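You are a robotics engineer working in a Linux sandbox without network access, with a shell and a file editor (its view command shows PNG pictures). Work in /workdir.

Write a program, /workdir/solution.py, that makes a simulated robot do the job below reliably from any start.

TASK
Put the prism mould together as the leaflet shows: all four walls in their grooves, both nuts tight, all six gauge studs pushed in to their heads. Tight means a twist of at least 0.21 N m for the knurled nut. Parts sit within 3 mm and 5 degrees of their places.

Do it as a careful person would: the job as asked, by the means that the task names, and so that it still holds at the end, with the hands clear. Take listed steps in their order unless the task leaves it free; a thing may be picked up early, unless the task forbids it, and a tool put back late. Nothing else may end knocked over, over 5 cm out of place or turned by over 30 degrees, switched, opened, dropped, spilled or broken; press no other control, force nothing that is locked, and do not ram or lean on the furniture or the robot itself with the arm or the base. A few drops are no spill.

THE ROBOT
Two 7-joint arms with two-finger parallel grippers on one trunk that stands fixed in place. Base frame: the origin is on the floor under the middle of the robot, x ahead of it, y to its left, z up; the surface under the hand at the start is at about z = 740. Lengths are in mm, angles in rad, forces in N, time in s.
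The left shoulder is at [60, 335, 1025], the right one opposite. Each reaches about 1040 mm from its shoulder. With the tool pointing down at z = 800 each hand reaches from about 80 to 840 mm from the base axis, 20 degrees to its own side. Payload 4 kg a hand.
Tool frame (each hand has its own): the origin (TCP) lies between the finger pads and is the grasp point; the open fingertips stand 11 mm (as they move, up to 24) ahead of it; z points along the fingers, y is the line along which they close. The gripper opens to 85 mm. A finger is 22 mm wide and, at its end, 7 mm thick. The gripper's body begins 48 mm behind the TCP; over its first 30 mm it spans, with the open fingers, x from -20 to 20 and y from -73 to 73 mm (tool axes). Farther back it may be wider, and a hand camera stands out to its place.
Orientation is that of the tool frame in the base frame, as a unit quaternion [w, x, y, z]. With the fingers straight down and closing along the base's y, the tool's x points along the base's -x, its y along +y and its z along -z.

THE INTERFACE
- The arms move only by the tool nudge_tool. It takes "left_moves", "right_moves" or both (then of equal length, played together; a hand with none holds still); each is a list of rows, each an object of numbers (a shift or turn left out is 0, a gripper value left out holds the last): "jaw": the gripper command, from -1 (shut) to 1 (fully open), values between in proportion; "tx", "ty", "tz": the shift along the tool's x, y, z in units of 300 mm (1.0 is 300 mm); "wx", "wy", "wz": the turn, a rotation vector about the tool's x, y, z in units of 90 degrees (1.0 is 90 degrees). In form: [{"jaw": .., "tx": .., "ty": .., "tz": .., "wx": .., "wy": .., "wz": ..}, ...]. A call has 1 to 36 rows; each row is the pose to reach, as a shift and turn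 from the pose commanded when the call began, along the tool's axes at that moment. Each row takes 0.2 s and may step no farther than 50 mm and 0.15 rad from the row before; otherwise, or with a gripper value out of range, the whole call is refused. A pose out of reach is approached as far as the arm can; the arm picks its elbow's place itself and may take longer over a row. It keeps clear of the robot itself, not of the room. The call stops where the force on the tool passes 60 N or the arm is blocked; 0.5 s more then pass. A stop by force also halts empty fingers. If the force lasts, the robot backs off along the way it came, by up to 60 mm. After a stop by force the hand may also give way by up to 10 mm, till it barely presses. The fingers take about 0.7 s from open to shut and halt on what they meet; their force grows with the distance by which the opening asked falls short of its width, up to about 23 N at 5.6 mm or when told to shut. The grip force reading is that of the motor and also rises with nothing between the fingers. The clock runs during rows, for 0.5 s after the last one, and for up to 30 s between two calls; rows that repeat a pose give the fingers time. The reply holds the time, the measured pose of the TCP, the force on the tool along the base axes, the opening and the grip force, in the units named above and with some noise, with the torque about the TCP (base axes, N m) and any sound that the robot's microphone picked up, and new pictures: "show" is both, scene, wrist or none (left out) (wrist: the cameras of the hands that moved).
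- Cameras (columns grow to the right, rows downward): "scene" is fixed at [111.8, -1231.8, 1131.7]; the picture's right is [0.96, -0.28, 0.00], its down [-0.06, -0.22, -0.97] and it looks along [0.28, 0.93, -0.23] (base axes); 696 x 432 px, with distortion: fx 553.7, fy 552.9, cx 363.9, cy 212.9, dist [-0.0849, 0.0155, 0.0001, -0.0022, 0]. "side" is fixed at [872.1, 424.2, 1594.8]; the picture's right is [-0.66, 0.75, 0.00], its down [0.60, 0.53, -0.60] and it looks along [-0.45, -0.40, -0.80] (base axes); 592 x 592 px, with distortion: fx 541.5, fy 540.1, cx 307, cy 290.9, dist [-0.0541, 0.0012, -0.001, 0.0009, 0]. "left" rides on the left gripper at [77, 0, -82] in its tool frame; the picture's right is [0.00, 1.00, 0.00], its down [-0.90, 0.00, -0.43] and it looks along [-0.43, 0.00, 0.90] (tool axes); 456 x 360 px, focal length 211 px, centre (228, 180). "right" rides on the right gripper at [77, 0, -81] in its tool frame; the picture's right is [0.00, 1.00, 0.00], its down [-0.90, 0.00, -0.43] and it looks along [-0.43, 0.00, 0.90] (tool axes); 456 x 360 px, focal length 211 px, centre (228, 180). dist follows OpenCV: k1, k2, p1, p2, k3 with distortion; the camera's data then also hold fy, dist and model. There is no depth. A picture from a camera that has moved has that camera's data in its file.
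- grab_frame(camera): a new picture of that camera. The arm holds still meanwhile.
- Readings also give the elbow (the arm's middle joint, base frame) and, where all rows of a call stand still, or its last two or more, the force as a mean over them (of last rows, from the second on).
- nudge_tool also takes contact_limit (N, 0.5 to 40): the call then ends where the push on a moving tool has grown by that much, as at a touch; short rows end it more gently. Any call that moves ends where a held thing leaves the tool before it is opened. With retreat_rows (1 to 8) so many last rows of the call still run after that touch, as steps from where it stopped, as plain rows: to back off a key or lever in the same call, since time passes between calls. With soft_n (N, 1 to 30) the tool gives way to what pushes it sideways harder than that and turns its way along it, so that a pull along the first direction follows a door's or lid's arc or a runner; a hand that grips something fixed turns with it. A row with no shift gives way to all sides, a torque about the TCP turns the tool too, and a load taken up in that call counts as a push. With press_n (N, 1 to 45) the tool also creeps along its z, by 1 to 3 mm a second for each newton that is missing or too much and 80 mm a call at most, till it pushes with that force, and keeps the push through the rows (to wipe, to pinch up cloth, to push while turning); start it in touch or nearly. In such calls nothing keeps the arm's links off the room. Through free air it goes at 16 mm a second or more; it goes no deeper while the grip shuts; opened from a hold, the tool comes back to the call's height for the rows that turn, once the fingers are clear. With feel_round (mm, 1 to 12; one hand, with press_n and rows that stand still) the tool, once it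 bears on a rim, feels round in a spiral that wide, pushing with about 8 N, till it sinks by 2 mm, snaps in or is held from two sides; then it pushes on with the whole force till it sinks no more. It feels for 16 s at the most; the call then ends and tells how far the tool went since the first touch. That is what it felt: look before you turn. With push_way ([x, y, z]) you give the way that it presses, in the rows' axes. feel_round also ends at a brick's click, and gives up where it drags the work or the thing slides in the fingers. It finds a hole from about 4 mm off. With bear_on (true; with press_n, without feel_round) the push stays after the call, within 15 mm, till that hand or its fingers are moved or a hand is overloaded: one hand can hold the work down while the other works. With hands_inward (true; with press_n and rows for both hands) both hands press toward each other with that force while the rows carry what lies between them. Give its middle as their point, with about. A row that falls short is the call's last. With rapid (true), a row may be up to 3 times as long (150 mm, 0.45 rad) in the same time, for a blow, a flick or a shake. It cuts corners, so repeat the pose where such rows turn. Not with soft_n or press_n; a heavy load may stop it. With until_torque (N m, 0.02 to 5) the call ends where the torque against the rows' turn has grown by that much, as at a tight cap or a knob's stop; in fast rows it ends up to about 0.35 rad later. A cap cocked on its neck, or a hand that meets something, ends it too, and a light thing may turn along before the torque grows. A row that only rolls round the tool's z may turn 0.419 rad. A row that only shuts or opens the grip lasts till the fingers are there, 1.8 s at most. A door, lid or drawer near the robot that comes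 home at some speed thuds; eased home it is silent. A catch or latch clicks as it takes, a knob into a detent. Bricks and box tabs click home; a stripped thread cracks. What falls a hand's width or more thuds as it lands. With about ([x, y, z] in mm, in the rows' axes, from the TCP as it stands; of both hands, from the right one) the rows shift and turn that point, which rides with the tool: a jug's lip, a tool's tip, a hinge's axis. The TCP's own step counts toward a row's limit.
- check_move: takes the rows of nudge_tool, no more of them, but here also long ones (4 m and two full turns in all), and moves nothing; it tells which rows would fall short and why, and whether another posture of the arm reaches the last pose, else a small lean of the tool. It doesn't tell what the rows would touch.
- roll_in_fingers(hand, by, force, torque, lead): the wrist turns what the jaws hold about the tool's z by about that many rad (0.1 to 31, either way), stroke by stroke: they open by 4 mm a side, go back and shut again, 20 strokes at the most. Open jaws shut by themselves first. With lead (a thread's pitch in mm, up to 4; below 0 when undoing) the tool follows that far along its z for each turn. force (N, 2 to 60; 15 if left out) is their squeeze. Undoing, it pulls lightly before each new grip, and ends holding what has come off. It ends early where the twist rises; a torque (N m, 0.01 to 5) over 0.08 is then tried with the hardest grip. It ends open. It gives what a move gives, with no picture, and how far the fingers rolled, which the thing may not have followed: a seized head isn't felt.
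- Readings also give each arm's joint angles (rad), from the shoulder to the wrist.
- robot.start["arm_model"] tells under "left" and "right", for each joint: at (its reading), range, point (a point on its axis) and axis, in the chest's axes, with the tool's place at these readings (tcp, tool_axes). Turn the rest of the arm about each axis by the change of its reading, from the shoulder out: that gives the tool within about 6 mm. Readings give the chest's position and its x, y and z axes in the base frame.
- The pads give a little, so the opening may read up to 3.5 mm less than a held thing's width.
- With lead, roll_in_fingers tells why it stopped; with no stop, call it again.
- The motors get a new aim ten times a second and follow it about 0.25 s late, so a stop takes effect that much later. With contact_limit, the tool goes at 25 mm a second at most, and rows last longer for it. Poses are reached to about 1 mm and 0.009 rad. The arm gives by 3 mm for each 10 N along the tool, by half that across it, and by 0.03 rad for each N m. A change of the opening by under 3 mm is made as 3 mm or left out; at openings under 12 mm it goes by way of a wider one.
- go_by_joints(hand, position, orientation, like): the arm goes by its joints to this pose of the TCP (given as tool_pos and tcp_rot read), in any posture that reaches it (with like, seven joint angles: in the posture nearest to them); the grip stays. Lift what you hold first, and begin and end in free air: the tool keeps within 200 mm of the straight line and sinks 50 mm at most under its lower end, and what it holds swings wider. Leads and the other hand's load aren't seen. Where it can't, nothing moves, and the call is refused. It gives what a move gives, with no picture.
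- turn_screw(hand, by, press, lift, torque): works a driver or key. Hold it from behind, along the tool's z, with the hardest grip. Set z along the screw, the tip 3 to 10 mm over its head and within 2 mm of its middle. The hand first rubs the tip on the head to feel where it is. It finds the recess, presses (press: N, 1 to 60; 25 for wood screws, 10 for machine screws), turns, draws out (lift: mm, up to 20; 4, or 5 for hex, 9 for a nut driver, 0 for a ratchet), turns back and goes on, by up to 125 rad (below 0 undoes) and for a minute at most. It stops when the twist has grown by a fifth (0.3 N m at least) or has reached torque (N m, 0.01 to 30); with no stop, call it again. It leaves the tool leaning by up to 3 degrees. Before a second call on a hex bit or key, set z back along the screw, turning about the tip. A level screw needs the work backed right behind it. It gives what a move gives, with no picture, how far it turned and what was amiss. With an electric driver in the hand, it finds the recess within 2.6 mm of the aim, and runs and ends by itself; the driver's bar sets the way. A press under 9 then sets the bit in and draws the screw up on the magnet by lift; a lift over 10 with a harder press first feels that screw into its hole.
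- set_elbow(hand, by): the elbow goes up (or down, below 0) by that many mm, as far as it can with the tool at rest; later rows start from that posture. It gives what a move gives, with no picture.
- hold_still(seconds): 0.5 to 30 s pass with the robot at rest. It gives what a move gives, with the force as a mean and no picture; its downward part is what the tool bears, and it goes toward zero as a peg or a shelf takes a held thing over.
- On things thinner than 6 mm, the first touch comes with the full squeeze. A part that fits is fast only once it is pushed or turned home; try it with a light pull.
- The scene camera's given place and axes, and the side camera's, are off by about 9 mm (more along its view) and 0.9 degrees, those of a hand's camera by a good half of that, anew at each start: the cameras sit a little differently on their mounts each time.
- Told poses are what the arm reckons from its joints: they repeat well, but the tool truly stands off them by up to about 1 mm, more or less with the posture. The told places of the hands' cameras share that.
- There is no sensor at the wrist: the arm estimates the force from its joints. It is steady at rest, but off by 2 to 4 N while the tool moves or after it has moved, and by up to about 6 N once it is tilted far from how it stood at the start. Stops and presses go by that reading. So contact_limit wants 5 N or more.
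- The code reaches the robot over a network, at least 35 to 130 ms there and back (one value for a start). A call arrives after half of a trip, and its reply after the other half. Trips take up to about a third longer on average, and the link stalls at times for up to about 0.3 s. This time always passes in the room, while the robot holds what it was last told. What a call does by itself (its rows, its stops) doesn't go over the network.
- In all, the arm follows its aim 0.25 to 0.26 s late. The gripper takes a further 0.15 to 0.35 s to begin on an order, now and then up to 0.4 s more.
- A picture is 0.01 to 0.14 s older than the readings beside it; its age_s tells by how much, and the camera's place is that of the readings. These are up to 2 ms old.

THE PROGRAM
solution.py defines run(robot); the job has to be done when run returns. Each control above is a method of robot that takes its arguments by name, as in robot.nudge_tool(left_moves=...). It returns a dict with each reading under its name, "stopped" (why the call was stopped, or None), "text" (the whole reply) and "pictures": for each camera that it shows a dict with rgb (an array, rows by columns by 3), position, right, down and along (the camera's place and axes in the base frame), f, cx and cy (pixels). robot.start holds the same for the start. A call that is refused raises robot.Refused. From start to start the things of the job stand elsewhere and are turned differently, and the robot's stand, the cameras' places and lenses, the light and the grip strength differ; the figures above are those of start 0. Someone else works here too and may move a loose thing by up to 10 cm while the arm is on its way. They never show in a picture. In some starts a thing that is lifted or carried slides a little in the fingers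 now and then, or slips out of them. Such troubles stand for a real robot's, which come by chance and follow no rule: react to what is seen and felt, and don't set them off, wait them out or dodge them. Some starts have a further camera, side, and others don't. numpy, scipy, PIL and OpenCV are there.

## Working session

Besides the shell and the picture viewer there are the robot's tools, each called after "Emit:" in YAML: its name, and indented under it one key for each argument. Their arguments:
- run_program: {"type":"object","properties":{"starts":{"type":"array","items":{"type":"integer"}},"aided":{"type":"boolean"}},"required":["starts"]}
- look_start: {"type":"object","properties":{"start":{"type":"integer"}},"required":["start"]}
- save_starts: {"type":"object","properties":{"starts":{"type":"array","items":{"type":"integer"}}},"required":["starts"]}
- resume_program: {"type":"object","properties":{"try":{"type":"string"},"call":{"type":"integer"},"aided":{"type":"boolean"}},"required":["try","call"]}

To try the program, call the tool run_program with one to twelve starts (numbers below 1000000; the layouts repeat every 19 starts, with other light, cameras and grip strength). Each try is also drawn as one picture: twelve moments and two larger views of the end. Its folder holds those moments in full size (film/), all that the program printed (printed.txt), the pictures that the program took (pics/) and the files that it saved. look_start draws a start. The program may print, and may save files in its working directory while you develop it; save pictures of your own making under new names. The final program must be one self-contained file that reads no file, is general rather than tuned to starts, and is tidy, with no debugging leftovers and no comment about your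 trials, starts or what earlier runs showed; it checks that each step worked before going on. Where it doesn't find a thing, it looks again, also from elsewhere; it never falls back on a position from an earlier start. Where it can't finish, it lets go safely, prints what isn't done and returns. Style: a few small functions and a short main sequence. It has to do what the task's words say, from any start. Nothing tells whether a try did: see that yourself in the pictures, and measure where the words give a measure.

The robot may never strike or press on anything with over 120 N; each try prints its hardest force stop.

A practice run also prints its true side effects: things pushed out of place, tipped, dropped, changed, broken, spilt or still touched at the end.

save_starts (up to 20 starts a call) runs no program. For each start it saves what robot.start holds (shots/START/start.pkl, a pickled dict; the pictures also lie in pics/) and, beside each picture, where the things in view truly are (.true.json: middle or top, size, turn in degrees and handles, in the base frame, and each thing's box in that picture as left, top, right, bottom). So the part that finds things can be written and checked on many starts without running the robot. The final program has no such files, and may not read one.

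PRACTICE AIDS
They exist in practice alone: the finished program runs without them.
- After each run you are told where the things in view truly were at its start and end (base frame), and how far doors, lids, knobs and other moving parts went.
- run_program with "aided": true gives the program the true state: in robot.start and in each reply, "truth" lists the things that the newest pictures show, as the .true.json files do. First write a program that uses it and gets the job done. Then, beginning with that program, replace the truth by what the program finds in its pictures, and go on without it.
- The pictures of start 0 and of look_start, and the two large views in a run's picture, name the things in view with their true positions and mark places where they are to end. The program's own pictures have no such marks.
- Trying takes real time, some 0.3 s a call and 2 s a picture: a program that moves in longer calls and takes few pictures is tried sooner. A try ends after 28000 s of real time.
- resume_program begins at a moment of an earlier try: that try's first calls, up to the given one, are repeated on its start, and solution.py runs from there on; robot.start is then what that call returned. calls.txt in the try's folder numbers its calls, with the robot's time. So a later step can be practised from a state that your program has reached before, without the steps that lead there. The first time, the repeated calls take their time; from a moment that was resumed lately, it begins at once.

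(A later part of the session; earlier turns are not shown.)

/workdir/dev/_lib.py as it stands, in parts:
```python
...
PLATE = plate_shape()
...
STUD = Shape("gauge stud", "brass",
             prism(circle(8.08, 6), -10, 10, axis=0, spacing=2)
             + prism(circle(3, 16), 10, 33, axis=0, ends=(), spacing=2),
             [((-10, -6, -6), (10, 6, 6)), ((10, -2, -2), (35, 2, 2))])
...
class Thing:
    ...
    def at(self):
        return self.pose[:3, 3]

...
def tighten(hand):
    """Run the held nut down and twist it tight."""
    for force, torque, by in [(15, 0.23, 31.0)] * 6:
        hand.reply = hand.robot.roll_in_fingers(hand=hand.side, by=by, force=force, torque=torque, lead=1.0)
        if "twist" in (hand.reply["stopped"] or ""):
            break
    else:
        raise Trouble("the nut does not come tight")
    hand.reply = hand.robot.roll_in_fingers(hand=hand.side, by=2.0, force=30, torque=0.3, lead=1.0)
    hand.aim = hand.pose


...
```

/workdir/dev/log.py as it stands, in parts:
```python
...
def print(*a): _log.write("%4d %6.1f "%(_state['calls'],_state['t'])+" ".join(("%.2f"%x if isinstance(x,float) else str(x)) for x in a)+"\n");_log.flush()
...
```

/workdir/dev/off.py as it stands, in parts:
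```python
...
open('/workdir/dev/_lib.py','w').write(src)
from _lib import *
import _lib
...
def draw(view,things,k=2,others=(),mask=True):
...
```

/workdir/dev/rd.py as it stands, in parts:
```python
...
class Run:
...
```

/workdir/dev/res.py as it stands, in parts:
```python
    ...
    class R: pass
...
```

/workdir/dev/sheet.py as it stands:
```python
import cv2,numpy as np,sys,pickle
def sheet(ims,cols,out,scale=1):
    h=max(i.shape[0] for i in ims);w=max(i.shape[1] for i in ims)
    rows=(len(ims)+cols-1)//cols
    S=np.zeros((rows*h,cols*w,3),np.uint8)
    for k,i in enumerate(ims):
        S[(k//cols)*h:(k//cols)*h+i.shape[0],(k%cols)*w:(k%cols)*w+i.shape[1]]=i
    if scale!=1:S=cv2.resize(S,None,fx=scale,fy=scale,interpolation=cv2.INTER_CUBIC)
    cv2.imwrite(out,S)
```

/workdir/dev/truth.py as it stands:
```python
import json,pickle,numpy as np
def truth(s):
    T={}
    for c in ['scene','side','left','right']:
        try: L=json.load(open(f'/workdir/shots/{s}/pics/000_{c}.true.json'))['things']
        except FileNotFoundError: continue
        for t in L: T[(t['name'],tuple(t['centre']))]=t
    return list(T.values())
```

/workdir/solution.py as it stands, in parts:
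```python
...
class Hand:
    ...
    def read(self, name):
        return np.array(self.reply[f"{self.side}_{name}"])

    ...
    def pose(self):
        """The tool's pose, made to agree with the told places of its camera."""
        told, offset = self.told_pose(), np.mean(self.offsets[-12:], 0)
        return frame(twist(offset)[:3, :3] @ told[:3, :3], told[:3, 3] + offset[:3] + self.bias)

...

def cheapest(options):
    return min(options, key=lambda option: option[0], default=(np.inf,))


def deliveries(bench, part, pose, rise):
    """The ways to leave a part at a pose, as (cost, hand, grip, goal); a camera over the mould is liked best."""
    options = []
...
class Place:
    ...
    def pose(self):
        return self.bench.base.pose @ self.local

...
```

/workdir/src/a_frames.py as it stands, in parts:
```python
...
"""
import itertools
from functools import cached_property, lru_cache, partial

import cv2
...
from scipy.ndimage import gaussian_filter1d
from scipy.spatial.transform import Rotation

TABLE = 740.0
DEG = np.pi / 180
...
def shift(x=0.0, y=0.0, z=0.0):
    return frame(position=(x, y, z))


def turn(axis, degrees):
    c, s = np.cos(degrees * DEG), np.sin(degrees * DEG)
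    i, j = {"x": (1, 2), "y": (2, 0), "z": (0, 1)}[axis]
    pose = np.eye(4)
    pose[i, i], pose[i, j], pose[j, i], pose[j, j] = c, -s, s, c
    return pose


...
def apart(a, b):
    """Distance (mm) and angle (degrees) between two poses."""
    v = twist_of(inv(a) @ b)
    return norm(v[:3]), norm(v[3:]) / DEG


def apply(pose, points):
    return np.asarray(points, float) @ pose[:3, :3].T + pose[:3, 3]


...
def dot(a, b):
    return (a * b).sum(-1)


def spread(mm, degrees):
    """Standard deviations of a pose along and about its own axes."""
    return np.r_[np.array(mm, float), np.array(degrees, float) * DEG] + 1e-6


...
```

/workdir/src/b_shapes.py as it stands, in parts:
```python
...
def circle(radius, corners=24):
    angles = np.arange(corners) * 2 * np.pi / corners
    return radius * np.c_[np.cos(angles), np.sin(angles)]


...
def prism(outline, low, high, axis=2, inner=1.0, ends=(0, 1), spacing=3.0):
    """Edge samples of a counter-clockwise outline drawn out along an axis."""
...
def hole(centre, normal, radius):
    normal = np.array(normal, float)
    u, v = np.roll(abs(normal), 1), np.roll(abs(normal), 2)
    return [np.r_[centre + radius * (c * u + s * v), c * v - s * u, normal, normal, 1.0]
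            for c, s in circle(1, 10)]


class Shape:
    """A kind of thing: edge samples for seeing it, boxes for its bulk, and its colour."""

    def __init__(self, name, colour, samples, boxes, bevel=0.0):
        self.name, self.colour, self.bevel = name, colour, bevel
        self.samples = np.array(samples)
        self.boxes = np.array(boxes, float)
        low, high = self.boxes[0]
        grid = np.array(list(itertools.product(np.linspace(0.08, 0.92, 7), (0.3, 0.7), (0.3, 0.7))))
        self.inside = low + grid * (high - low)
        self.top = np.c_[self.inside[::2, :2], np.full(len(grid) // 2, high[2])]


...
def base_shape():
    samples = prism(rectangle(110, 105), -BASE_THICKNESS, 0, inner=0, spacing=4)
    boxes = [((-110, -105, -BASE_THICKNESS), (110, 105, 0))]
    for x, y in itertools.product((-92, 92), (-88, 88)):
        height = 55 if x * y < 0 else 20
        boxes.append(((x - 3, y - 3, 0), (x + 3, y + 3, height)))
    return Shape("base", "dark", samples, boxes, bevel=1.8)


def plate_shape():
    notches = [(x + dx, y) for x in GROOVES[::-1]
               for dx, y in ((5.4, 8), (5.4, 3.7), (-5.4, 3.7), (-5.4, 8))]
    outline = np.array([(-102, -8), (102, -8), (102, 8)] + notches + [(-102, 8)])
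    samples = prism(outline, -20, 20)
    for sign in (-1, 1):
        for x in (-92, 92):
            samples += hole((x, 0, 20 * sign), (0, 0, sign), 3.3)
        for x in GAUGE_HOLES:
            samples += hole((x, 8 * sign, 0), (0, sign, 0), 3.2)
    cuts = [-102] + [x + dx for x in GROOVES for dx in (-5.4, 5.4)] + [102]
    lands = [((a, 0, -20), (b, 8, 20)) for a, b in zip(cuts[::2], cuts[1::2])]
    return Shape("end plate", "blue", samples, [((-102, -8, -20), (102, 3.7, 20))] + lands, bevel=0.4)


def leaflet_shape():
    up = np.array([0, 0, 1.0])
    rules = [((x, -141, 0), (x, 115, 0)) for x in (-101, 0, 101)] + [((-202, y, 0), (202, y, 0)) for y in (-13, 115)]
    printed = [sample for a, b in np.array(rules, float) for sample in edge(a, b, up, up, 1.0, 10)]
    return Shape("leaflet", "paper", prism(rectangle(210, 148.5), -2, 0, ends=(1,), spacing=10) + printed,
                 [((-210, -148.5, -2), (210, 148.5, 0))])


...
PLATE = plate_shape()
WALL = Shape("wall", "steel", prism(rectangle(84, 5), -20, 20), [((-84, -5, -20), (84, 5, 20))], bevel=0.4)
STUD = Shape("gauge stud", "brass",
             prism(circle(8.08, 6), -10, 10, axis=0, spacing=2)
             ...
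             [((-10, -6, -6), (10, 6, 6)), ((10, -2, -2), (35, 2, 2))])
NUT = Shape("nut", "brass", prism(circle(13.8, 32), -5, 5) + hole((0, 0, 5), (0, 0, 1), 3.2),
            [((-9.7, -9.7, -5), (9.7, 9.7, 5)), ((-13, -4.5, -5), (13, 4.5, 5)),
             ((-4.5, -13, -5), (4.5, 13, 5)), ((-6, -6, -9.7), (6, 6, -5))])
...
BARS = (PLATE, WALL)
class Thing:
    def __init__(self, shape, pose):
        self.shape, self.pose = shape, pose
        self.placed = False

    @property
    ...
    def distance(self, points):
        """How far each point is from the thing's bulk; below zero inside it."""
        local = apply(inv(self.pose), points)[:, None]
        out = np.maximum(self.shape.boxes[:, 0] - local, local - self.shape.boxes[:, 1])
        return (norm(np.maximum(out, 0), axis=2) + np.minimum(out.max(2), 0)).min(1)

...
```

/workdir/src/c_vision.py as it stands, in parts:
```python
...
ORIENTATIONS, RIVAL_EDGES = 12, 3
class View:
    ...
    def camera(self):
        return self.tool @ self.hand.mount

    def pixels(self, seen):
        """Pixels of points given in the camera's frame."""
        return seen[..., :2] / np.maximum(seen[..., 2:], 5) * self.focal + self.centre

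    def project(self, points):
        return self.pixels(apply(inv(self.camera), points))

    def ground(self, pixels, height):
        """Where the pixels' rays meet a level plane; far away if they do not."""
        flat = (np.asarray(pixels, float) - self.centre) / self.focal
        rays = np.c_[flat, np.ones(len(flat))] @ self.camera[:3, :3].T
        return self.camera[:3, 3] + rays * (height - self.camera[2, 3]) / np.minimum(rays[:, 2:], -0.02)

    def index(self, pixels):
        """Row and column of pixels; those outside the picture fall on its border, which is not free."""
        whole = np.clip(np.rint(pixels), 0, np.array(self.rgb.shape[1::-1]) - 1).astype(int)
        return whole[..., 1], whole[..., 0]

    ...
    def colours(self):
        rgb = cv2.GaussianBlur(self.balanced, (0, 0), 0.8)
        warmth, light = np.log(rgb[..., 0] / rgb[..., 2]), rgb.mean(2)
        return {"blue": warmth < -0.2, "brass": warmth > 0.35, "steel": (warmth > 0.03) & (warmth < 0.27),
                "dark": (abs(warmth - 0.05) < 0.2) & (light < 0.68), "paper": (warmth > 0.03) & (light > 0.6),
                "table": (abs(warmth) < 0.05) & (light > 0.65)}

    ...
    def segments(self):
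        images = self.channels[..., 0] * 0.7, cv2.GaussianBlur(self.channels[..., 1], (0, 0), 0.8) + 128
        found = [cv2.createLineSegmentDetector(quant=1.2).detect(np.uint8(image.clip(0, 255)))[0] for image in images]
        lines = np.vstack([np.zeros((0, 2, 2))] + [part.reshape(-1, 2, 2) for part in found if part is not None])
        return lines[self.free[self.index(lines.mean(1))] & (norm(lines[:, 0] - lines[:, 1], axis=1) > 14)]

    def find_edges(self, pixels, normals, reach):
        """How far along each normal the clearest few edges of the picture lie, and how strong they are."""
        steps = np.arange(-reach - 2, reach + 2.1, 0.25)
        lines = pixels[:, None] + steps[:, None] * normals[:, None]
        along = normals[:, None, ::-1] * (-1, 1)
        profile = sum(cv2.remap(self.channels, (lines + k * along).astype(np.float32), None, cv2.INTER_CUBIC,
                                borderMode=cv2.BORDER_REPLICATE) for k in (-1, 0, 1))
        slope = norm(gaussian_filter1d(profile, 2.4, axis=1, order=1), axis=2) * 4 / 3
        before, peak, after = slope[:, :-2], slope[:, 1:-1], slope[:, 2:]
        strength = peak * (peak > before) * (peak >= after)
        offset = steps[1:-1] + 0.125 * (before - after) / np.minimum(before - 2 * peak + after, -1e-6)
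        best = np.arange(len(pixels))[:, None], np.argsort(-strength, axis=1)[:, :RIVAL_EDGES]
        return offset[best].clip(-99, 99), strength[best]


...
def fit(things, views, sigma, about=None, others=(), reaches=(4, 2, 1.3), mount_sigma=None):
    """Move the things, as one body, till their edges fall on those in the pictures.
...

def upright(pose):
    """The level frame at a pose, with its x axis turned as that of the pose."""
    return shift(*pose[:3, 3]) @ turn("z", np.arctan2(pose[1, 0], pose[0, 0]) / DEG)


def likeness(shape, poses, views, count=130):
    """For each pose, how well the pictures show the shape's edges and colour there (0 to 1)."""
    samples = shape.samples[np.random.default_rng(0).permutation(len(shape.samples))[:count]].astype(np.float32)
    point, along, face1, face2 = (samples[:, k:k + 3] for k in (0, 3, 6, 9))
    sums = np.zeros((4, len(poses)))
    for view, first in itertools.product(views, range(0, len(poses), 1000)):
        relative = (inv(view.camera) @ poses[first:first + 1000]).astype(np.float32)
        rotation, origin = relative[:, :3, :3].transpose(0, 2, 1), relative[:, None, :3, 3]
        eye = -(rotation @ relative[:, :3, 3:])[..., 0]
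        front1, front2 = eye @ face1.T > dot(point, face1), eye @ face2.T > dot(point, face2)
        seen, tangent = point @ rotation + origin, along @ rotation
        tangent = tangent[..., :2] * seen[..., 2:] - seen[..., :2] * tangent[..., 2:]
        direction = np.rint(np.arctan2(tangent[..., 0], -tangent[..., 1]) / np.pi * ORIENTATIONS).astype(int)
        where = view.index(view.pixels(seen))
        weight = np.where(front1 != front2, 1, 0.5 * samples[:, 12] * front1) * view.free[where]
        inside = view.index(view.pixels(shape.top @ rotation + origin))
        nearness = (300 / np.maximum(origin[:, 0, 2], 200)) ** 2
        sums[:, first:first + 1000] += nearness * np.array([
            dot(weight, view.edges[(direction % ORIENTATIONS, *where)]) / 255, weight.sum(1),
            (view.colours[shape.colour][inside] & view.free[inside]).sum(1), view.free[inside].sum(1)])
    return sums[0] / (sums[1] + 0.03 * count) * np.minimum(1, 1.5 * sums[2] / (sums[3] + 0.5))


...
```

```bash
cd /workdir; rm -rf /tmp/src_v3; cp -r src /tmp/src_v3
cat > build.sh <<'EOF'
#!/bin/bash
cd /workdir
if [ $# = 0 ]; then cat src/[a-z]_*.py | grep -v '^ *note(' > solution.py; else cat src/[a-z]_*.py > solution.py; fi
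for f in "$@"; do printf '\n\n' >> solution.py; cat dev/$f.py >> solution.py; done
python3 -m py_compile solution.py
EOF
python3 - <<'EOF'
import re
def sub(path, old, new):
    s=open(path).read(); assert s.count(old)==1,(path,old,s.count(old)); open(path,'w').write(s.replace(old,new))
a='src/a_frames.py'
sub(a,'import itertools\nfrom functools','import itertools\nfrom collections import namedtuple\nfrom functools')
sub(a,'from scipy.spatial.transform','from scipy.spatial import cKDTree\nfrom scipy.spatial.transform')
sub(a,'''def apply(pose, points):''','''def nearest(poses, target):
    """The pose that is turned most nearly as the target is."""
    return min(poses, key=lambda pose: apart(pose, target)[1])


def heading(position, direction):
    """The frame whose x axis points along a direction and whose y axis is level."""
    x, y, z = direction
    return shift(*position) @ turn("z", np.arctan2(y, x) / DEG) @ turn("y", -np.arctan2(z, np.hypot(x, y)) / DEG)


def upright(pose):
    """The level frame at a pose, with its x axis turned as that of the pose."""
    return heading(pose[:3, 3], pose[:3, 0] * (1, 1, 0))


def apply(pose, points):''')
sub(a,'''def spread(mm''','''def cheapest(options):
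    """The option whose first item, its cost, is least."""
    return min(options, key=lambda option: option[0], default=(np.inf,))


def spread(mm''')
b='src/b_shapes.py'
sub(b,'''    """A kind of thing: edge samples for seeing it, boxes for its bulk, and its colour."""

    def __init__(self, name, colour, samples, boxes, bevel=0.0):
        self.name, self.colour, self.bevel = name, colour, bevel
        self.samples = np.array(samples)
        self.boxes = np.array(boxes, float)
        low, high = self.boxes[0]
''','''    """A kind of thing: its colour, the axis that tells how it faces, edge samples and boxes for its bulk."""

    def __init__(self, name, colour, facing, samples, boxes, bevel=0.0):
        self.name, self.colour, self.facing, self.bevel = name, colour, facing, bevel
        self.samples = np.array(samples)
        self.points, self.boxes = self.samples[:, :3], np.array(boxes, float)
        low, high = self.boxes[0]
        self.half = -low
''')
sub(b,'Shape("base", "dark", samples','Shape("base", "dark", 2, samples')
sub(b,'Shape("end plate", "blue", samples','Shape("end plate", "blue", 1, samples')
sub(b,'Shape("leaflet", "paper", prism','Shape("leaflet", "paper", 1, prism')
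sub(b,'Shape("wall", "steel", prism','Shape("wall", "steel", 1, prism')
sub(b,'Shape("gauge stud", "brass",','Shape("gauge stud", "brass", 0,')
sub(b,'NUT = Shape("nut", "brass", prism(circle(13.8, 32), -5, 5) + hole((0, 0, 5), (0, 0, 1), 3.2),',
'''NUT = Shape("nut", "brass", 2,
            prism(circle(13.8, 32), -5, 5) + prism(circle(8, 20), -9.7, -5, ends=(0,))
            + hole((0, 0, 5), (0, 0, 1), 3.2) + hole((0, 0, -9.7), (0, 0, -1), 3.2),''')
sub(b,'''    def __init__(self, shape, pose):
        self.shape, self.pose = shape, pose
        self.placed = False
''','''    """One thing on the table: is it on the mould, does it lie in no usual way, how clearly was it seen?"""

    def __init__(self, shape, pose):
        self.shape, self.pose = shape, pose
        self.placed, self.askew, self.score = False, False, 0.0
''')
c='src/c_vision.py'
sub(c,'''def upright(pose):
    """The level frame at a pose, with its x axis turned as that of the pose."""
    return shift(*pose[:3, 3]) @ turn("z", np.arctan2(pose[1, 0], pose[0, 0]) / DEG)


''','')
sub(c,'''    def find_edges(self''','''    def edge_at(self, seen, along):
        """How clearly an edge runs along a direction at points in the camera's frame, and whether they are in view."""
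        tangent = along[..., :2] * seen[..., 2:] - seen[..., :2] * along[..., 2:]
        direction = np.rint(np.arctan2(tangent[..., 0], -tangent[..., 1]) / np.pi * ORIENTATIONS).astype(int)
        where = self.index(self.pixels(seen))
        return self.edges[(direction % ORIENTATIONS, *where)] / np.float32(255), self.free[where]

    def blobs(self, colour):
        """The middles of the patches of this colour that are about as large as a small part."""
        _, _, stats, centres = cv2.connectedComponentsWithStats(np.uint8(self.colours[colour] & self.free))
        places = self.ground(centres, TABLE + 8)
        area = stats[:, cv2.CC_STAT_AREA] * (norm(places - self.camera[:3, 3], axis=1) / self.focal) ** 2
        return centres[(area > 120) & (area < 2500) & on_table(places)]

    def find_edges(self''')
s=open(c).read()
i=s.index('def likeness(')
s=s[:i].rstrip()+'\n'
open(c,'w').write(s)
open('src/c_w_find.py','w').write('''

# ---------------------------------------------------------------- finding

REST_PLAY = spread((5, 4, 0.2), (0, 0, 6))
HEIGHTS = TABLE + np.arange(2, 100, 2.5)
CLEAR_SIGHT = 0.62


def on_table(points):
    return (points[..., 0] > 230) & (points[..., 0] < 1000) & (abs(points[..., 1]) < 750)


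def likeness(shape, poses, views, count=130):
    """For each pose, how well the pictures show the shape's edges and colour there (0 to 1)."""
    samples = shape.samples[np.random.default_rng(0).permutation(len(shape.samples))[:count]].astype(np.float32)
    point, along, face1, face2 = (samples[:, k:k + 3] for k in (0, 3, 6, 9))
    sums = np.zeros((4, len(poses)))
    for view, first in itertools.product(views, range(0, len(poses), 1000)):
        relative = (inv(view.camera) @ poses[first:first + 1000]).astype(np.float32)
        rotation, origin = relative[:, :3, :3].transpose(0, 2, 1), relative[:, None, :3, 3]
        eye = -(rotation @ relative[:, :3, 3:])[..., 0]
        front1, front2 = eye @ face1.T > dot(point, face1), eye @ face2.T > dot(point, face2)
        edges, free = view.edge_at(point @ rotation + origin, along @ rotation)
        weight = np.where(front1 != front2, 1, 0.5 * samples[:, 12] * front1) * free
        inside = view.index(view.pixels(shape.top @ rotation + origin))
        nearness = (300 / np.maximum(origin[:, 0, 2], 200)) ** 2
        sums[:, first:first + 1000] += nearness * np.array([
            dot(weight, edges), weight.sum(1),
            (view.colours[shape.colour][inside] & view.free[inside]).sum(1), view.free[inside].sum(1)])
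    return sums[0] / (sums[1] + 0.03 * count) * np.minimum(1, 1.5 * sums[2] / (sums[3] + 0.5))


def likeliest(shape, poses, views, count):
    poses = np.reshape(poses, (-1, 4, 4))
    return poses[np.argsort(-likeness(shape, poses, views, 60))[:count]]


def along_line(shape, a, b):
    """Frames on the line from a to b at which the middle of a long edge may lie."""
    length, line = norm(b - a), heading((a + b) / 2, b - a)
    if not (0.5 * shape.half[0] < length < 2.2 * shape.half[0] and on_table(a) and on_table(b)):
        return []
    play = max(shape.half[0] - length / 2, 0) + 3
    return [line @ shift(slide) for slide in np.linspace(-play, play, 2 + int(play / 2.5))]


def resting_guesses(shape, rest, view):
    """Poses of a thing at rest: on each patch of brass, or with a long edge on a line of the picture."""
    if shape.colour == "brass":
        turned = np.array([turn("z", yaw) @ rest for yaw in range(0, 360, 360 if shape is NUT else 10)])
        return [pose for x, y, _ in view.ground(view.blobs("brass"), rest[2, 3]) for pose in shift(x, y) @ turned]
    poses, (low, high) = [], (shape.boxes[0, 0], np.maximum(shape.boxes[0, 1], shape.half * (1, 1, 0)))
    for _, y, z in apply(rest, [(0, y, z) for y in (low[1], high[1]) for z in (low[2], high[2])]):
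        from_edge = np.array([turn("z", way) @ shift(0, -y, -z) @ rest for way in (0, 180)])
        for a, b in view.ground(view.segments.reshape(-1, 2), z).reshape(-1, 2, 3):
            poses += [pose for middle in along_line(shape, a, b) for pose in middle @ from_edge]
    return poses


def line_in_space(segment, view, views):
    """Of the lines that look like a segment of one view, the ends of the one that all views show best."""
    ends = np.stack([view.ground(segment, z) for z in HEIGHTS], 1).astype(np.float32)
    a, b = np.repeat(ends[0], len(HEIGHTS), 0)[:, None], np.tile(ends[1], (len(HEIGHTS), 1))[:, None]
    points = a + np.linspace(0.05, 0.95, 8)[:, None] * (b - a)
    support = sum(dot(*other.edge_at(apply(inv(other.camera), points), (b - a) @ other.camera[:3, :3]))
                  for other in views)
    return a[support.argmax(), 0], b[support.argmax(), 0]


def fallen_bar_guesses(shape, view, views, others):
    """Poses of a bar at any slope and roll, with a long edge on a line that belongs to no known thing."""
    from_edge = np.array([turn("z", way) @ turn("x", roll) @ shift(0, y, -shape.half[2]) for way in (0, 180)
                          for roll in np.arange(0, 360, 7.5) for y in (-shape.half[1], shape.half[1])])
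    poses = []
    for segment in view.segments[norm(view.segments[:, 0] - view.segments[:, 1], axis=1) > 22]:
        a, b = line_in_space(segment, view, views)
        middles = along_line(shape, a, b)
        if middles and all(other.distance(np.array([a, b])).max() > 3 for other in others):
            line = heading((a + b) / 2, b - a)
            rolls = inv(line) @ likeliest(shape, line @ from_edge, views, 6)
            poses += list(likeliest(shape, [middle @ rolls for middle in middles], views, 12))
    return poses


def fallen_brass_guesses(shape, view, views, others):
    """Poses of a small part turned in any way, at the height where all views show a patch of brass."""
    turns = np.array([heading((0, 0, 0), (np.cos(yaw), np.sin(yaw), np.tan(slope))) @ turn("y", 90 * (shape is NUT))
                      for slope in np.arange(-90, 91, 15) * DEG
                      for yaw in np.arange(0, 360, 10 / max(np.cos(slope), 0.01)) * DEG])
    depths = [cv2.distanceTransform(np.uint8(other.colours["brass"]), cv2.DIST_L2, 3) for other in views]
    poses = []
    for blob in view.blobs("brass"):
        points = np.vstack([view.ground([blob], z) for z in HEIGHTS])
        support = sum(np.sqrt(depth[other.index(other.project(points))]) for other, depth in zip(views, depths))
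        points = points[np.argsort(-support)[:4]]
        if all(other.distance(points[:1])[0] > 1 for other in others):
            poses += list(likeliest(shape, [shift(*point) @ turns for point in points], views, 100))
    return poses


def askew_play(shape):
    return spread((3, 3, 3), (6, 3, 3) if shape in BARS else (15, 15, 15))


def best_fits(shape, poses, views, others, sigma, tries, reaches=(3, 2, 1.3)):
    """Fit the likeliest of the poses that differ from each other; the clearest things come first."""
    poses = np.reshape(poses, (-1, 4, 4))
    scores, things = likeness(shape, poses, views), []
    while len(things) < tries and len(poses) and scores.max() > 0.2:
        thing = Thing(shape, poses[scores.argmax()])
        offsets = inv(thing.pose) @ poses
        facing = offsets[:, shape.facing, shape.facing]
        alike = (norm(offsets[:, :3, 3] / (3, 1, 1), axis=1) < 5) & ((abs(facing) if shape is WALL else facing) > 0.9)
        poses, scores = poses[~alike], scores[~alike]
        share = fit([thing], views, sigma, thing.pose if sigma[3] > DEG else None, others, reaches)
        thing.score = np.sqrt(share * likeness(shape, thing.pose[None], views, 600)[0])
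        things.append(thing)
    found = []
    for thing in sorted(things, key=lambda thing: -thing.score):
        body = apply(thing.pose, shape.inside)
        if body[:, 2].min() > TABLE and all(other.distance(body).min() > 0 for other in [*found, *others]):
            found.append(thing)
    return found


def find(shape, rests, views, count, others=(), least=CLEAR_SIGHT):
    """Up to `count` things of this shape that lie in one of the given ways, the clearest first."""
    poses = [pose for view in views for pose in likeliest(
        shape, [guess for rest in rests for guess in resting_guesses(shape, rest, view)], [view], 400)]
    things = best_fits(shape, poses, views, others, REST_PLAY, 3 * count + 3) if count else []
    return [thing for thing in things if thing.score > least][:count]


def find_fallen(shape, views, others):
    """Things of this shape that lie in any way at all, the clearest first."""
    guesses = fallen_bar_guesses if shape in BARS else fallen_brass_guesses
    poses = [pose for view in views for pose in guesses(shape, view, views, others)]
    return best_fits(shape, poses, views, others, askew_play(shape), 16, (5, 3, 2, 1.3))
''')
EOF
ls src; cat dev/d1.py
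```

```text
a_frames.py
b_shapes.py
c_vision.py
c_w_find.py
d_hand.py
e_bench.py
f_handle.py
g_assemble.py
from off import *
REST={LEAFLET:[shift(z=872.7)@turn('x',59.3)],PLATE:[shift(z=760)],WALL:[shift(z=760),shift(z=766)],STUD:[shift(z=747)],NUT:[shift(z=749.7)]}
for s in [int(a) for a in sys.argv[1:]] or SURVEYS:
    H,V,T=loadcal(s);oth=[t for t in T if t.shape is BASE]
    line=''
    for sh,n in((LEAFLET,1),(PLATE,2),(WALL,4),(NUT,2),(STUD,6)):
        t0=time.time();F=find(sh,REST[sh],V,n+1,oth,least=.2);oth=oth+F[:n]
        txt=[]
        for t in F:
            if sh is LEAFLET: txt.append('%.2f'%t.score);continue
            e=match(t,T)
            if sh is STUD and abs(e[5])>90: e[0]-=25;e[5]=e[5]%360-180
            good=norm(e[:3])<3.5 and abs(e[5])<6
            txt.append('%.2f%s'%(t.score,'' if good else str(e[[0,1,2,5]].round().astype(int)).replace('  ',' ') if norm(e[:3])<30 else 'X'))
        line+=' | '+sh.name[-4:]+' '+' '.join(txt)
    print(s,line,flush=True)
```

```bash
cd /workdir/dev; sed -i 's/^from _lib import \*/from _lib import *\nimport builtins;builtins.note=lambda *a:None/' off.py; (time python3 d1.py 0 2 3 4 5 > /tmp/d1a.txt) 2>&1 | grep real & python3 -c "import time;time.sleep(3)"; python3 d1.py 7 8 12 14 16 > /tmp/d1b.txt; wait; cat /tmp/d1a.txt /tmp/d1b.txt; cd ..; for s in 0 2 3 4 7 14; do echo == $s; grep -E "TROUBLE|Error|left the tool" runs/012_start$s/dbg.txt | cut -c1-150; grep -c "  view" runs/012_start$s/dbg.txt; done
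```

```text
real	5m55.704s
0  | flet 0.80 0.53 | late 0.87 0.78 | wall 0.83 0.83 0.78 0.66 0.54X | nut 0.89 0.89 0.55X | stud 0.77 0.76 0.75 0.75 0.74 0.74 0.39X
2  | flet 0.82 0.46 | late 0.88 0.87 | wall 0.83 0.81 0.72 0.71 0.57X | nut 0.89 0.88 0.50X | stud 0.76 0.76 0.73 0.71 0.69 0.68
3  | flet 0.85 0.54 | late 0.91 0.87 | wall 0.85 0.84 0.83 0.78 0.58X | nut 0.89 0.87 0.60X | stud 0.84 0.81 0.80 0.79 0.78 0.77 0.47X
4  | flet 0.76 0.48 | late 0.89 0.82 | wall 0.84 0.81 0.77 0.76 0.59X | nut 0.88 0.87 0.38X | stud 0.77 0.77 0.77 0.75 0.75 0.73
5  | flet 0.83 0.41 | late 0.90 0.88 | wall 0.87 0.83 0.80 0.71 0.57X | nut 0.91 0.90 0.44X | stud 0.80 0.79 0.78 0.77 0.77 0.74 0.51X
7  | flet 0.83 0.54 | late 0.81 0.79 | wall 0.84 0.81 0.79 0.79 | nut 0.90 0.88 0.59X | stud 0.85 0.83 0.83 0.82 0.81 0.80
8  | flet 0.81 0.51 | late 0.85 0.77 | wall 0.80 0.78 0.75 0.72[-1 2 -5 0] 0.53X | nut 0.92 0.84 0.45X | stud 0.80 0.79 0.79 0.79 0.78 0.77
12  | flet 0.88 0.61 | late 0.88 0.87 | wall 0.87 0.85 0.84 0.84 | nut 0.90 0.88 0.50X | stud 0.80 0.79 0.77 0.77 0.75 0.73 0.49X
14  | flet 0.84 0.64 | late 0.86 0.70 | wall 0.77 0.76 0.76 0.71 0.57X | nut 0.79 0.76 0.51X | stud 0.78 0.77 0.75 0.75 0.74 0.73 0.55X
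16  | flet 0.83 0.48 | late 0.85 0.83 | wall 0.85 0.78 0.75 0.74 0.57X | nut 0.86 0.83 0.54X | stud 0.81 0.81 0.79 0.77 0.75 0.73 0.50X
== 0
190
== 2
  99  220.3   > nudge_tool {} [454.3 211.1 865.4] F [ 0.4  1.4 -1.4] M [-0.19 -0.12 -0.08] 0.00 stopped in row 5 (left hand): the held thing left the 
  99  220.3 TROUBLE the hand is held back
33
== 3
  76  183.7   > nudge_tool {'contact_limit': 12} [534.1  27.9 857.8] F [-0.6 -0.3 -0.9] M [0.05 0.01 0.1 ] 0.00 stopped in row 16 (right hand): the he
  77  184.5 TROUBLE the end plate slipped out
 138  308.3 TROUBLE the end plate does not find its way in
 214  473.4 TROUBLE the end plate does not find its way in
 284  605.8 TROUBLE the end plate does not find its way in
 354  742.7 TROUBLE the end plate does not find its way in
104
== 4
  86  215.1 TROUBLE the end plate does not find its way in
 153  366.7 TROUBLE the end plate does not find its way in
 224  542.5 TROUBLE the end plate does not find its way in
 291  696.1 TROUBLE the end plate does not find its way in
 358  849.3 TROUBLE the end plate does not find its way in
104
== 7
 238  878.8 TROUBLE the wall does not find its way in
 416 1238.9 TROUBLE the wall does not find its way in
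223
== 14
  84  199.0 TROUBLE the end plate does not find its way in
 240  705.4   > nudge_tool {} [ 688.8 -213.9  792.4] F [0.2 0.4 1.8] M [ 0.01  0.11 -0.05] 0.00 stopped in row 7 (right hand): the held thing left the
 249  723.1 TROUBLE the nut slipped out
 651 1688.2 TROUBLE the gauge stud does not find its way in
232
```

```bash
cd /workdir/dev; sed -i '1i import os;os.environ.setdefault("OMP_NUM_THREADS","1");os.environ.setdefault("OPENBLAS_NUM_THREADS","1")' off.py; cat > s1.py <<'EOF'
from rd import *
# python3 s1.py RUN:shape:i0-i1 ...   -> stray search on these views
ims=[]
for a in sys.argv[1:]:
    run,sh,rng=a.split(':');R=Run(run);i0,i1=map(int,rng.split('-'));V=[R.view(i) for i in range(i0,i1+1)]
    shape={'p':PLATE,'w':WALL,'n':NUT,'s':STUD}[sh]
    T=R.things(min(i1+1,len(R.E)-1))
    T=[t for t in T if t.placed or t.shape is not shape or (t.at[2]<767 and abs(t.pose[2,2])>.999 and likeness(shape,t.pose[None],V,600)[0]>.3)]
    t0=time.time();F=find_fallen(shape,V,T)
    print(a,'%.1fs'%(time.time()-t0),[(round(t.score,2),t.at.round(),t.pose[2,:3]) for t in F[:3]])
    best=sorted(V,key=lambda v:-likeness(shape,F[0].pose[None],[v],600)[0])[:2] if F else V[:2]
    ims+=[cv2.resize(draw(v,F[:1],2,T),None,fx=.5,fy=.5,interpolation=cv2.INTER_AREA) for v in best]
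sheet(ims,4,'/workdir/view/a.png')
EOF
grep -nE "TROUBLE|view" ../runs/012_start3/dbg.txt | sed -n 24,36p | awk '{printf "%s %s %s; ",$4,$5,$6}'; echo;  grep -nE "TROUBLE|view" ../runs/012_start2/dbg.txt | tail -12 | awk '{printf "%s %s %s; ",$4,$5,$6}'; echo; grep -E "TROUBLE|view" ../runs/012_start7/dbg.txt | grep -A10 TROUBLE | awk '{printf "%s %s %s; ",$3,$4,$5}'; echo;  python3 s1.py 013_start7:w:51-53 012_start2:p:25-32 012_start3:p:28-35 012_start0:w:75-77
```

```text
view 23 right; view 24 right; TROUBLE the end; view 25 right; view 26 right; view 27 right; view 28 right; view 29 left; view 30 left; view 31 left; view 32 left; view 33 left; view 34 left; 
view 22 left; view 23 left; view 24 left; view 25 left; view 26 left; view 27 left; view 28 left; view 29 left; view 30 left; view 31 left; TROUBLE the hand; view 32 left; 
TROUBLE the wall; view 74 left; view 75 right; view 76 right; view 77 right; view 78 right; view 79 left; view 80 left; view 81 left; view 82 left; view 83 left;   ; TROUBLE the wall; view 130 left; view 131 right; view 132 right; view 133 right; view 134 right; view 135 left; view 136 left; view 137 left; view 138 left; view 139 right; 
013_start7:w:51-53 7.1s [(np.float64(0.91), array([661., -75., 793.]), array([ 0.25, -0.01,  0.97])), (np.float64(0.56), array([ 576., -325.,  800.]), array([ 0.63,  0.77, -0.12])), (np.float64(0.3), array([ 610., -342.,  800.]), array([ 0.62, -0.77, -0.1 ]))]
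012_start2:p:25-32 30.2s []
012_start3:p:28-35 42.4s [(np.float64(0.82), array([ 685., -565.,  762.]), array([ 0.  , -0.75, -0.66])), (np.float64(0.63), array([510.,  23., 766.]), array([-0.02,  0.25, -0.97]))]
012_start0:w:75-77 6.1s [(np.float64(0.84), array([567., -10., 793.]), array([-0.25, -0.01,  0.97])), (np.float64(0.67), array([ 295., -128.,  754.]), array([-0.01,  0.72, -0.69])), (np.float64(0.64), array([ 306., -144.,  796.]), array([-0.54, -0.  , -0.84]))]
```

View /workdir/view/a.png

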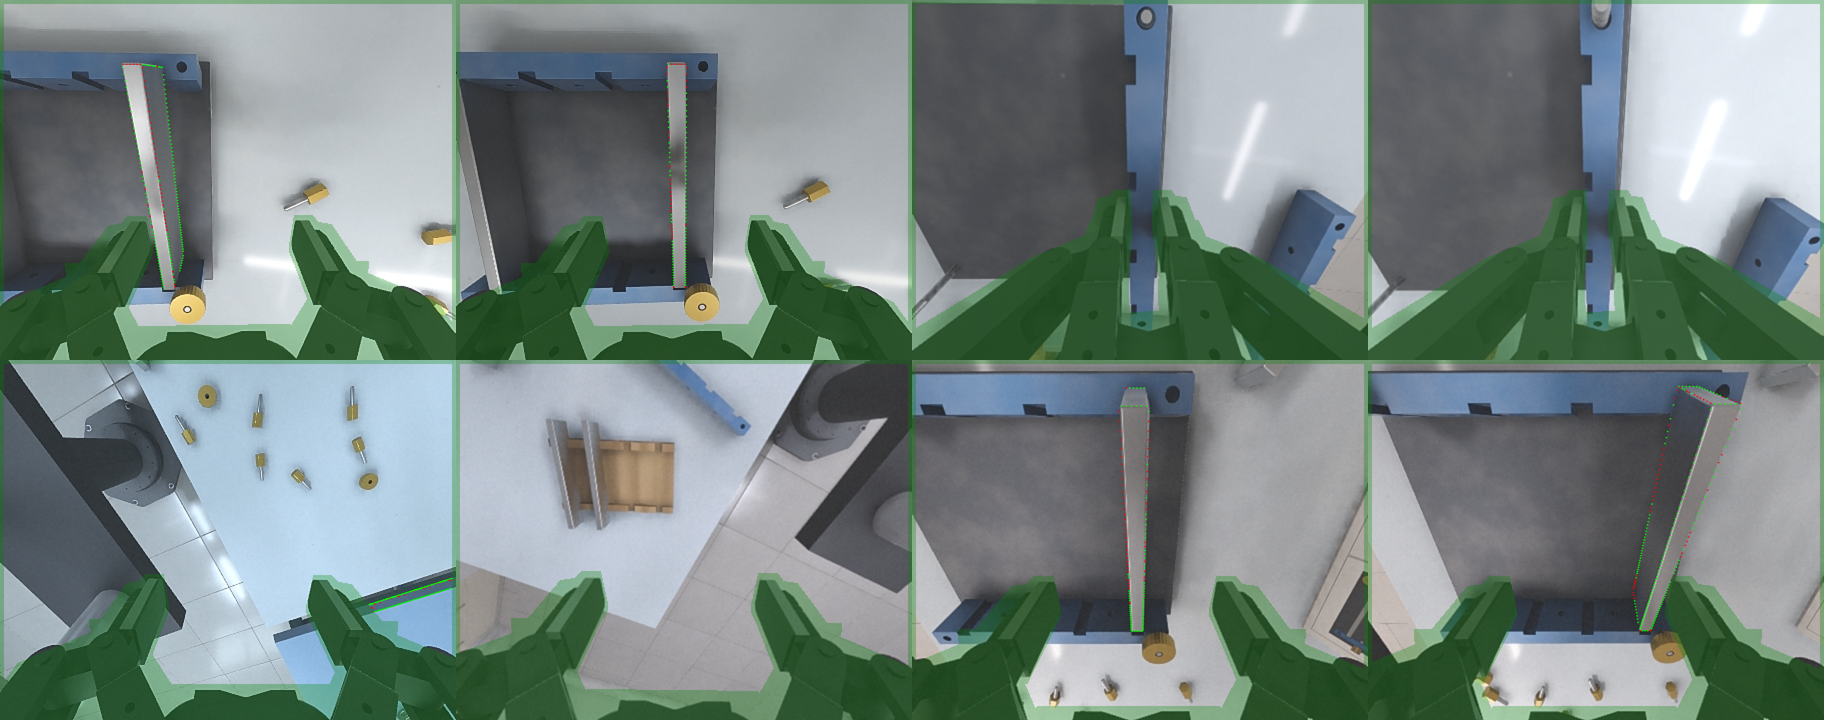

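```bash
cd /workdir; cat runs/012_start*/dbg.txt runs/013*/dbg.txt | awk '$3=="mould"{print int($4*20)/20}' | sort | uniq -c | tr '\n' ';'; echo; cat runs/012_start*/dbg.txt | awk '$3=="held"{print int($4*20)/20}' | sort | uniq -c | tr '\n' ';'; echo;  cat runs/012_start*/dbg.txt | awk '$3=="close"{print int($5*20)/20}' | sort | uniq -c | tr '\n' ';'; echo; grep -h roll_in runs/012_start{0,7,14}/dbg.txt | sed -e 's/roll_in_fingers//' -e "s/'//g" | cut -c1-260 | head -12; grep -h -A12 "TROUBLE the gauge" runs/012_start14/dbg.txt | grep -E "mould|stock" | cut -c1-200
```

```text
      5 0.6;     11 0.65;     21 0.7;     19 0.75;     46 0.8;     50 0.85;    124 0.9;     75 0.95;
      2 0.05;      1 0.2;      2 0.25;      3 0.3;      2 0.35;      2 0.4;      4 0.45;      6 0.5;      5 0.55;      5 0.6;      5 0.65;     17 0.7;     23 0.75;     75 0.8;     72 0.85;    119 0.9;
      5 0.65;      7 0.7;      3 0.75;     15 0.8;     12 0.85;     14 0.9;      3 0.95;
 152  393.6   >  {hand: right, by: 31.0, force: 15, torque: 0.23, lead: 1.0} [396.9  68.3 825.3] F [0.  0.5 0.7] M [-0.06  0.14 -0.05] 41.60 fingers rolled: 14.661 / strokes: 6
 153  453.3   >  {hand: right, by: 31.0, force: 15, torque: 0.23, lead: 1.0} [396.6  67.6 824. ] F [0.7 0.6 1. ] M [-0.11  0.16 -0.07] 41.60 fingers rolled: 12.566 / strokes: 5
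 154  518.0   >  {hand: right, by: 31.0, force: 15, torque: 0.23, lead: 1.0} [397.6  69.4 822.6] F [-0.1  1.   0. ] M [ 0.05 -0.05 -0.18] 41.60 fingers rolled: 10.542 / strokes: 6 / stopped: the twist at the wrist rose to the torque asked for
 155  527.6   >  {hand: right, by: 2.0, force: 30, torque: 0.3, lead: 1.0} [397.3  69.3 822.7] F [-0.8  0.   1.6] M [-0.09 -0.14 -0.21] 41.60 fingers rolled: 2.007 / strokes: 2
 190  658.6   >  {hand: right, by: 31.0, force: 15, torque: 0.23, lead: 1.0} [ 586.3 -101.4  825.6] F [0.  1.4 0.4] M [-0.27  0.09 -0.08] 42.00 fingers rolled: 17.977 / strokes: 6
 191  718.3   >  {hand: right, by: 31.0, force: 15, torque: 0.23, lead: 1.0} [ 586.3 -101.3  824.2] F [0.4 0.5 1.4] M [-0.18  0.05 -0.01] 42.00 fingers rolled: 12.741 / strokes: 5
 192  770.1   >  {hand: right, by: 31.0, force: 15, torque: 0.23, lead: 1.0} [ 586.  -101.2  824.1] F [ 1.7  0.4 -0.6] M [-0.15  0.23  0.08] 42.40 fingers rolled: 7.418 / strokes: 5 / stopped: the twist at the wrist rose to the torque asked for
 193  786.8   >  {hand: right, by: 2.0, force: 30, torque: 0.3, lead: 1.0} [ 587.  -102.2  824. ] F [-0.1  0.8  1.1] M [-0.25 -0.19 -0.02] 41.60 fingers rolled: 2.007 / strokes: 3
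 155  407.1   >  {hand: right, by: 31.0, force: 15, torque: 0.23, lead: 1.0} [ 575.5 -106.7  825.4] F [-2.2  0.6 -0.2] M [-0.16 -0.43  0.01] 41.10 fingers rolled: 16.755 / strokes: 6
 156  480.0   >  {hand: right, by: 31.0, force: 15, torque: 0.23, lead: 1.0} [ 575.4 -106.9  823.1] F [-0.9 -1.9 -0.4] M [ 0.19 -0.14  0.04] 41.10 fingers rolled: 15.708 / strokes: 6
 157  519.8   >  {hand: right, by: 31.0, force: 15, torque: 0.23, lead: 1.0} [ 576.  -107.   823.4] F [-1.5  0.6 -1. ] M [ 0.01 -0.18 -0.04] 41.60 fingers rolled: 5.603 / strokes: 4 / stopped: the twist at the wrist rose to the torque asked for
 158  531.7   >  {hand: right, by: 2.0, force: 30, torque: 0.3, lead: 1.0} [ 576.  -107.1  823.5] F [ 0.2  0.8 -0.6] M [-0.15  0.1  -0.11] 41.60 fingers rolled: 0.017 / strokes: 2 / stopped: the twist at the wrist rose to the torque asked for
```

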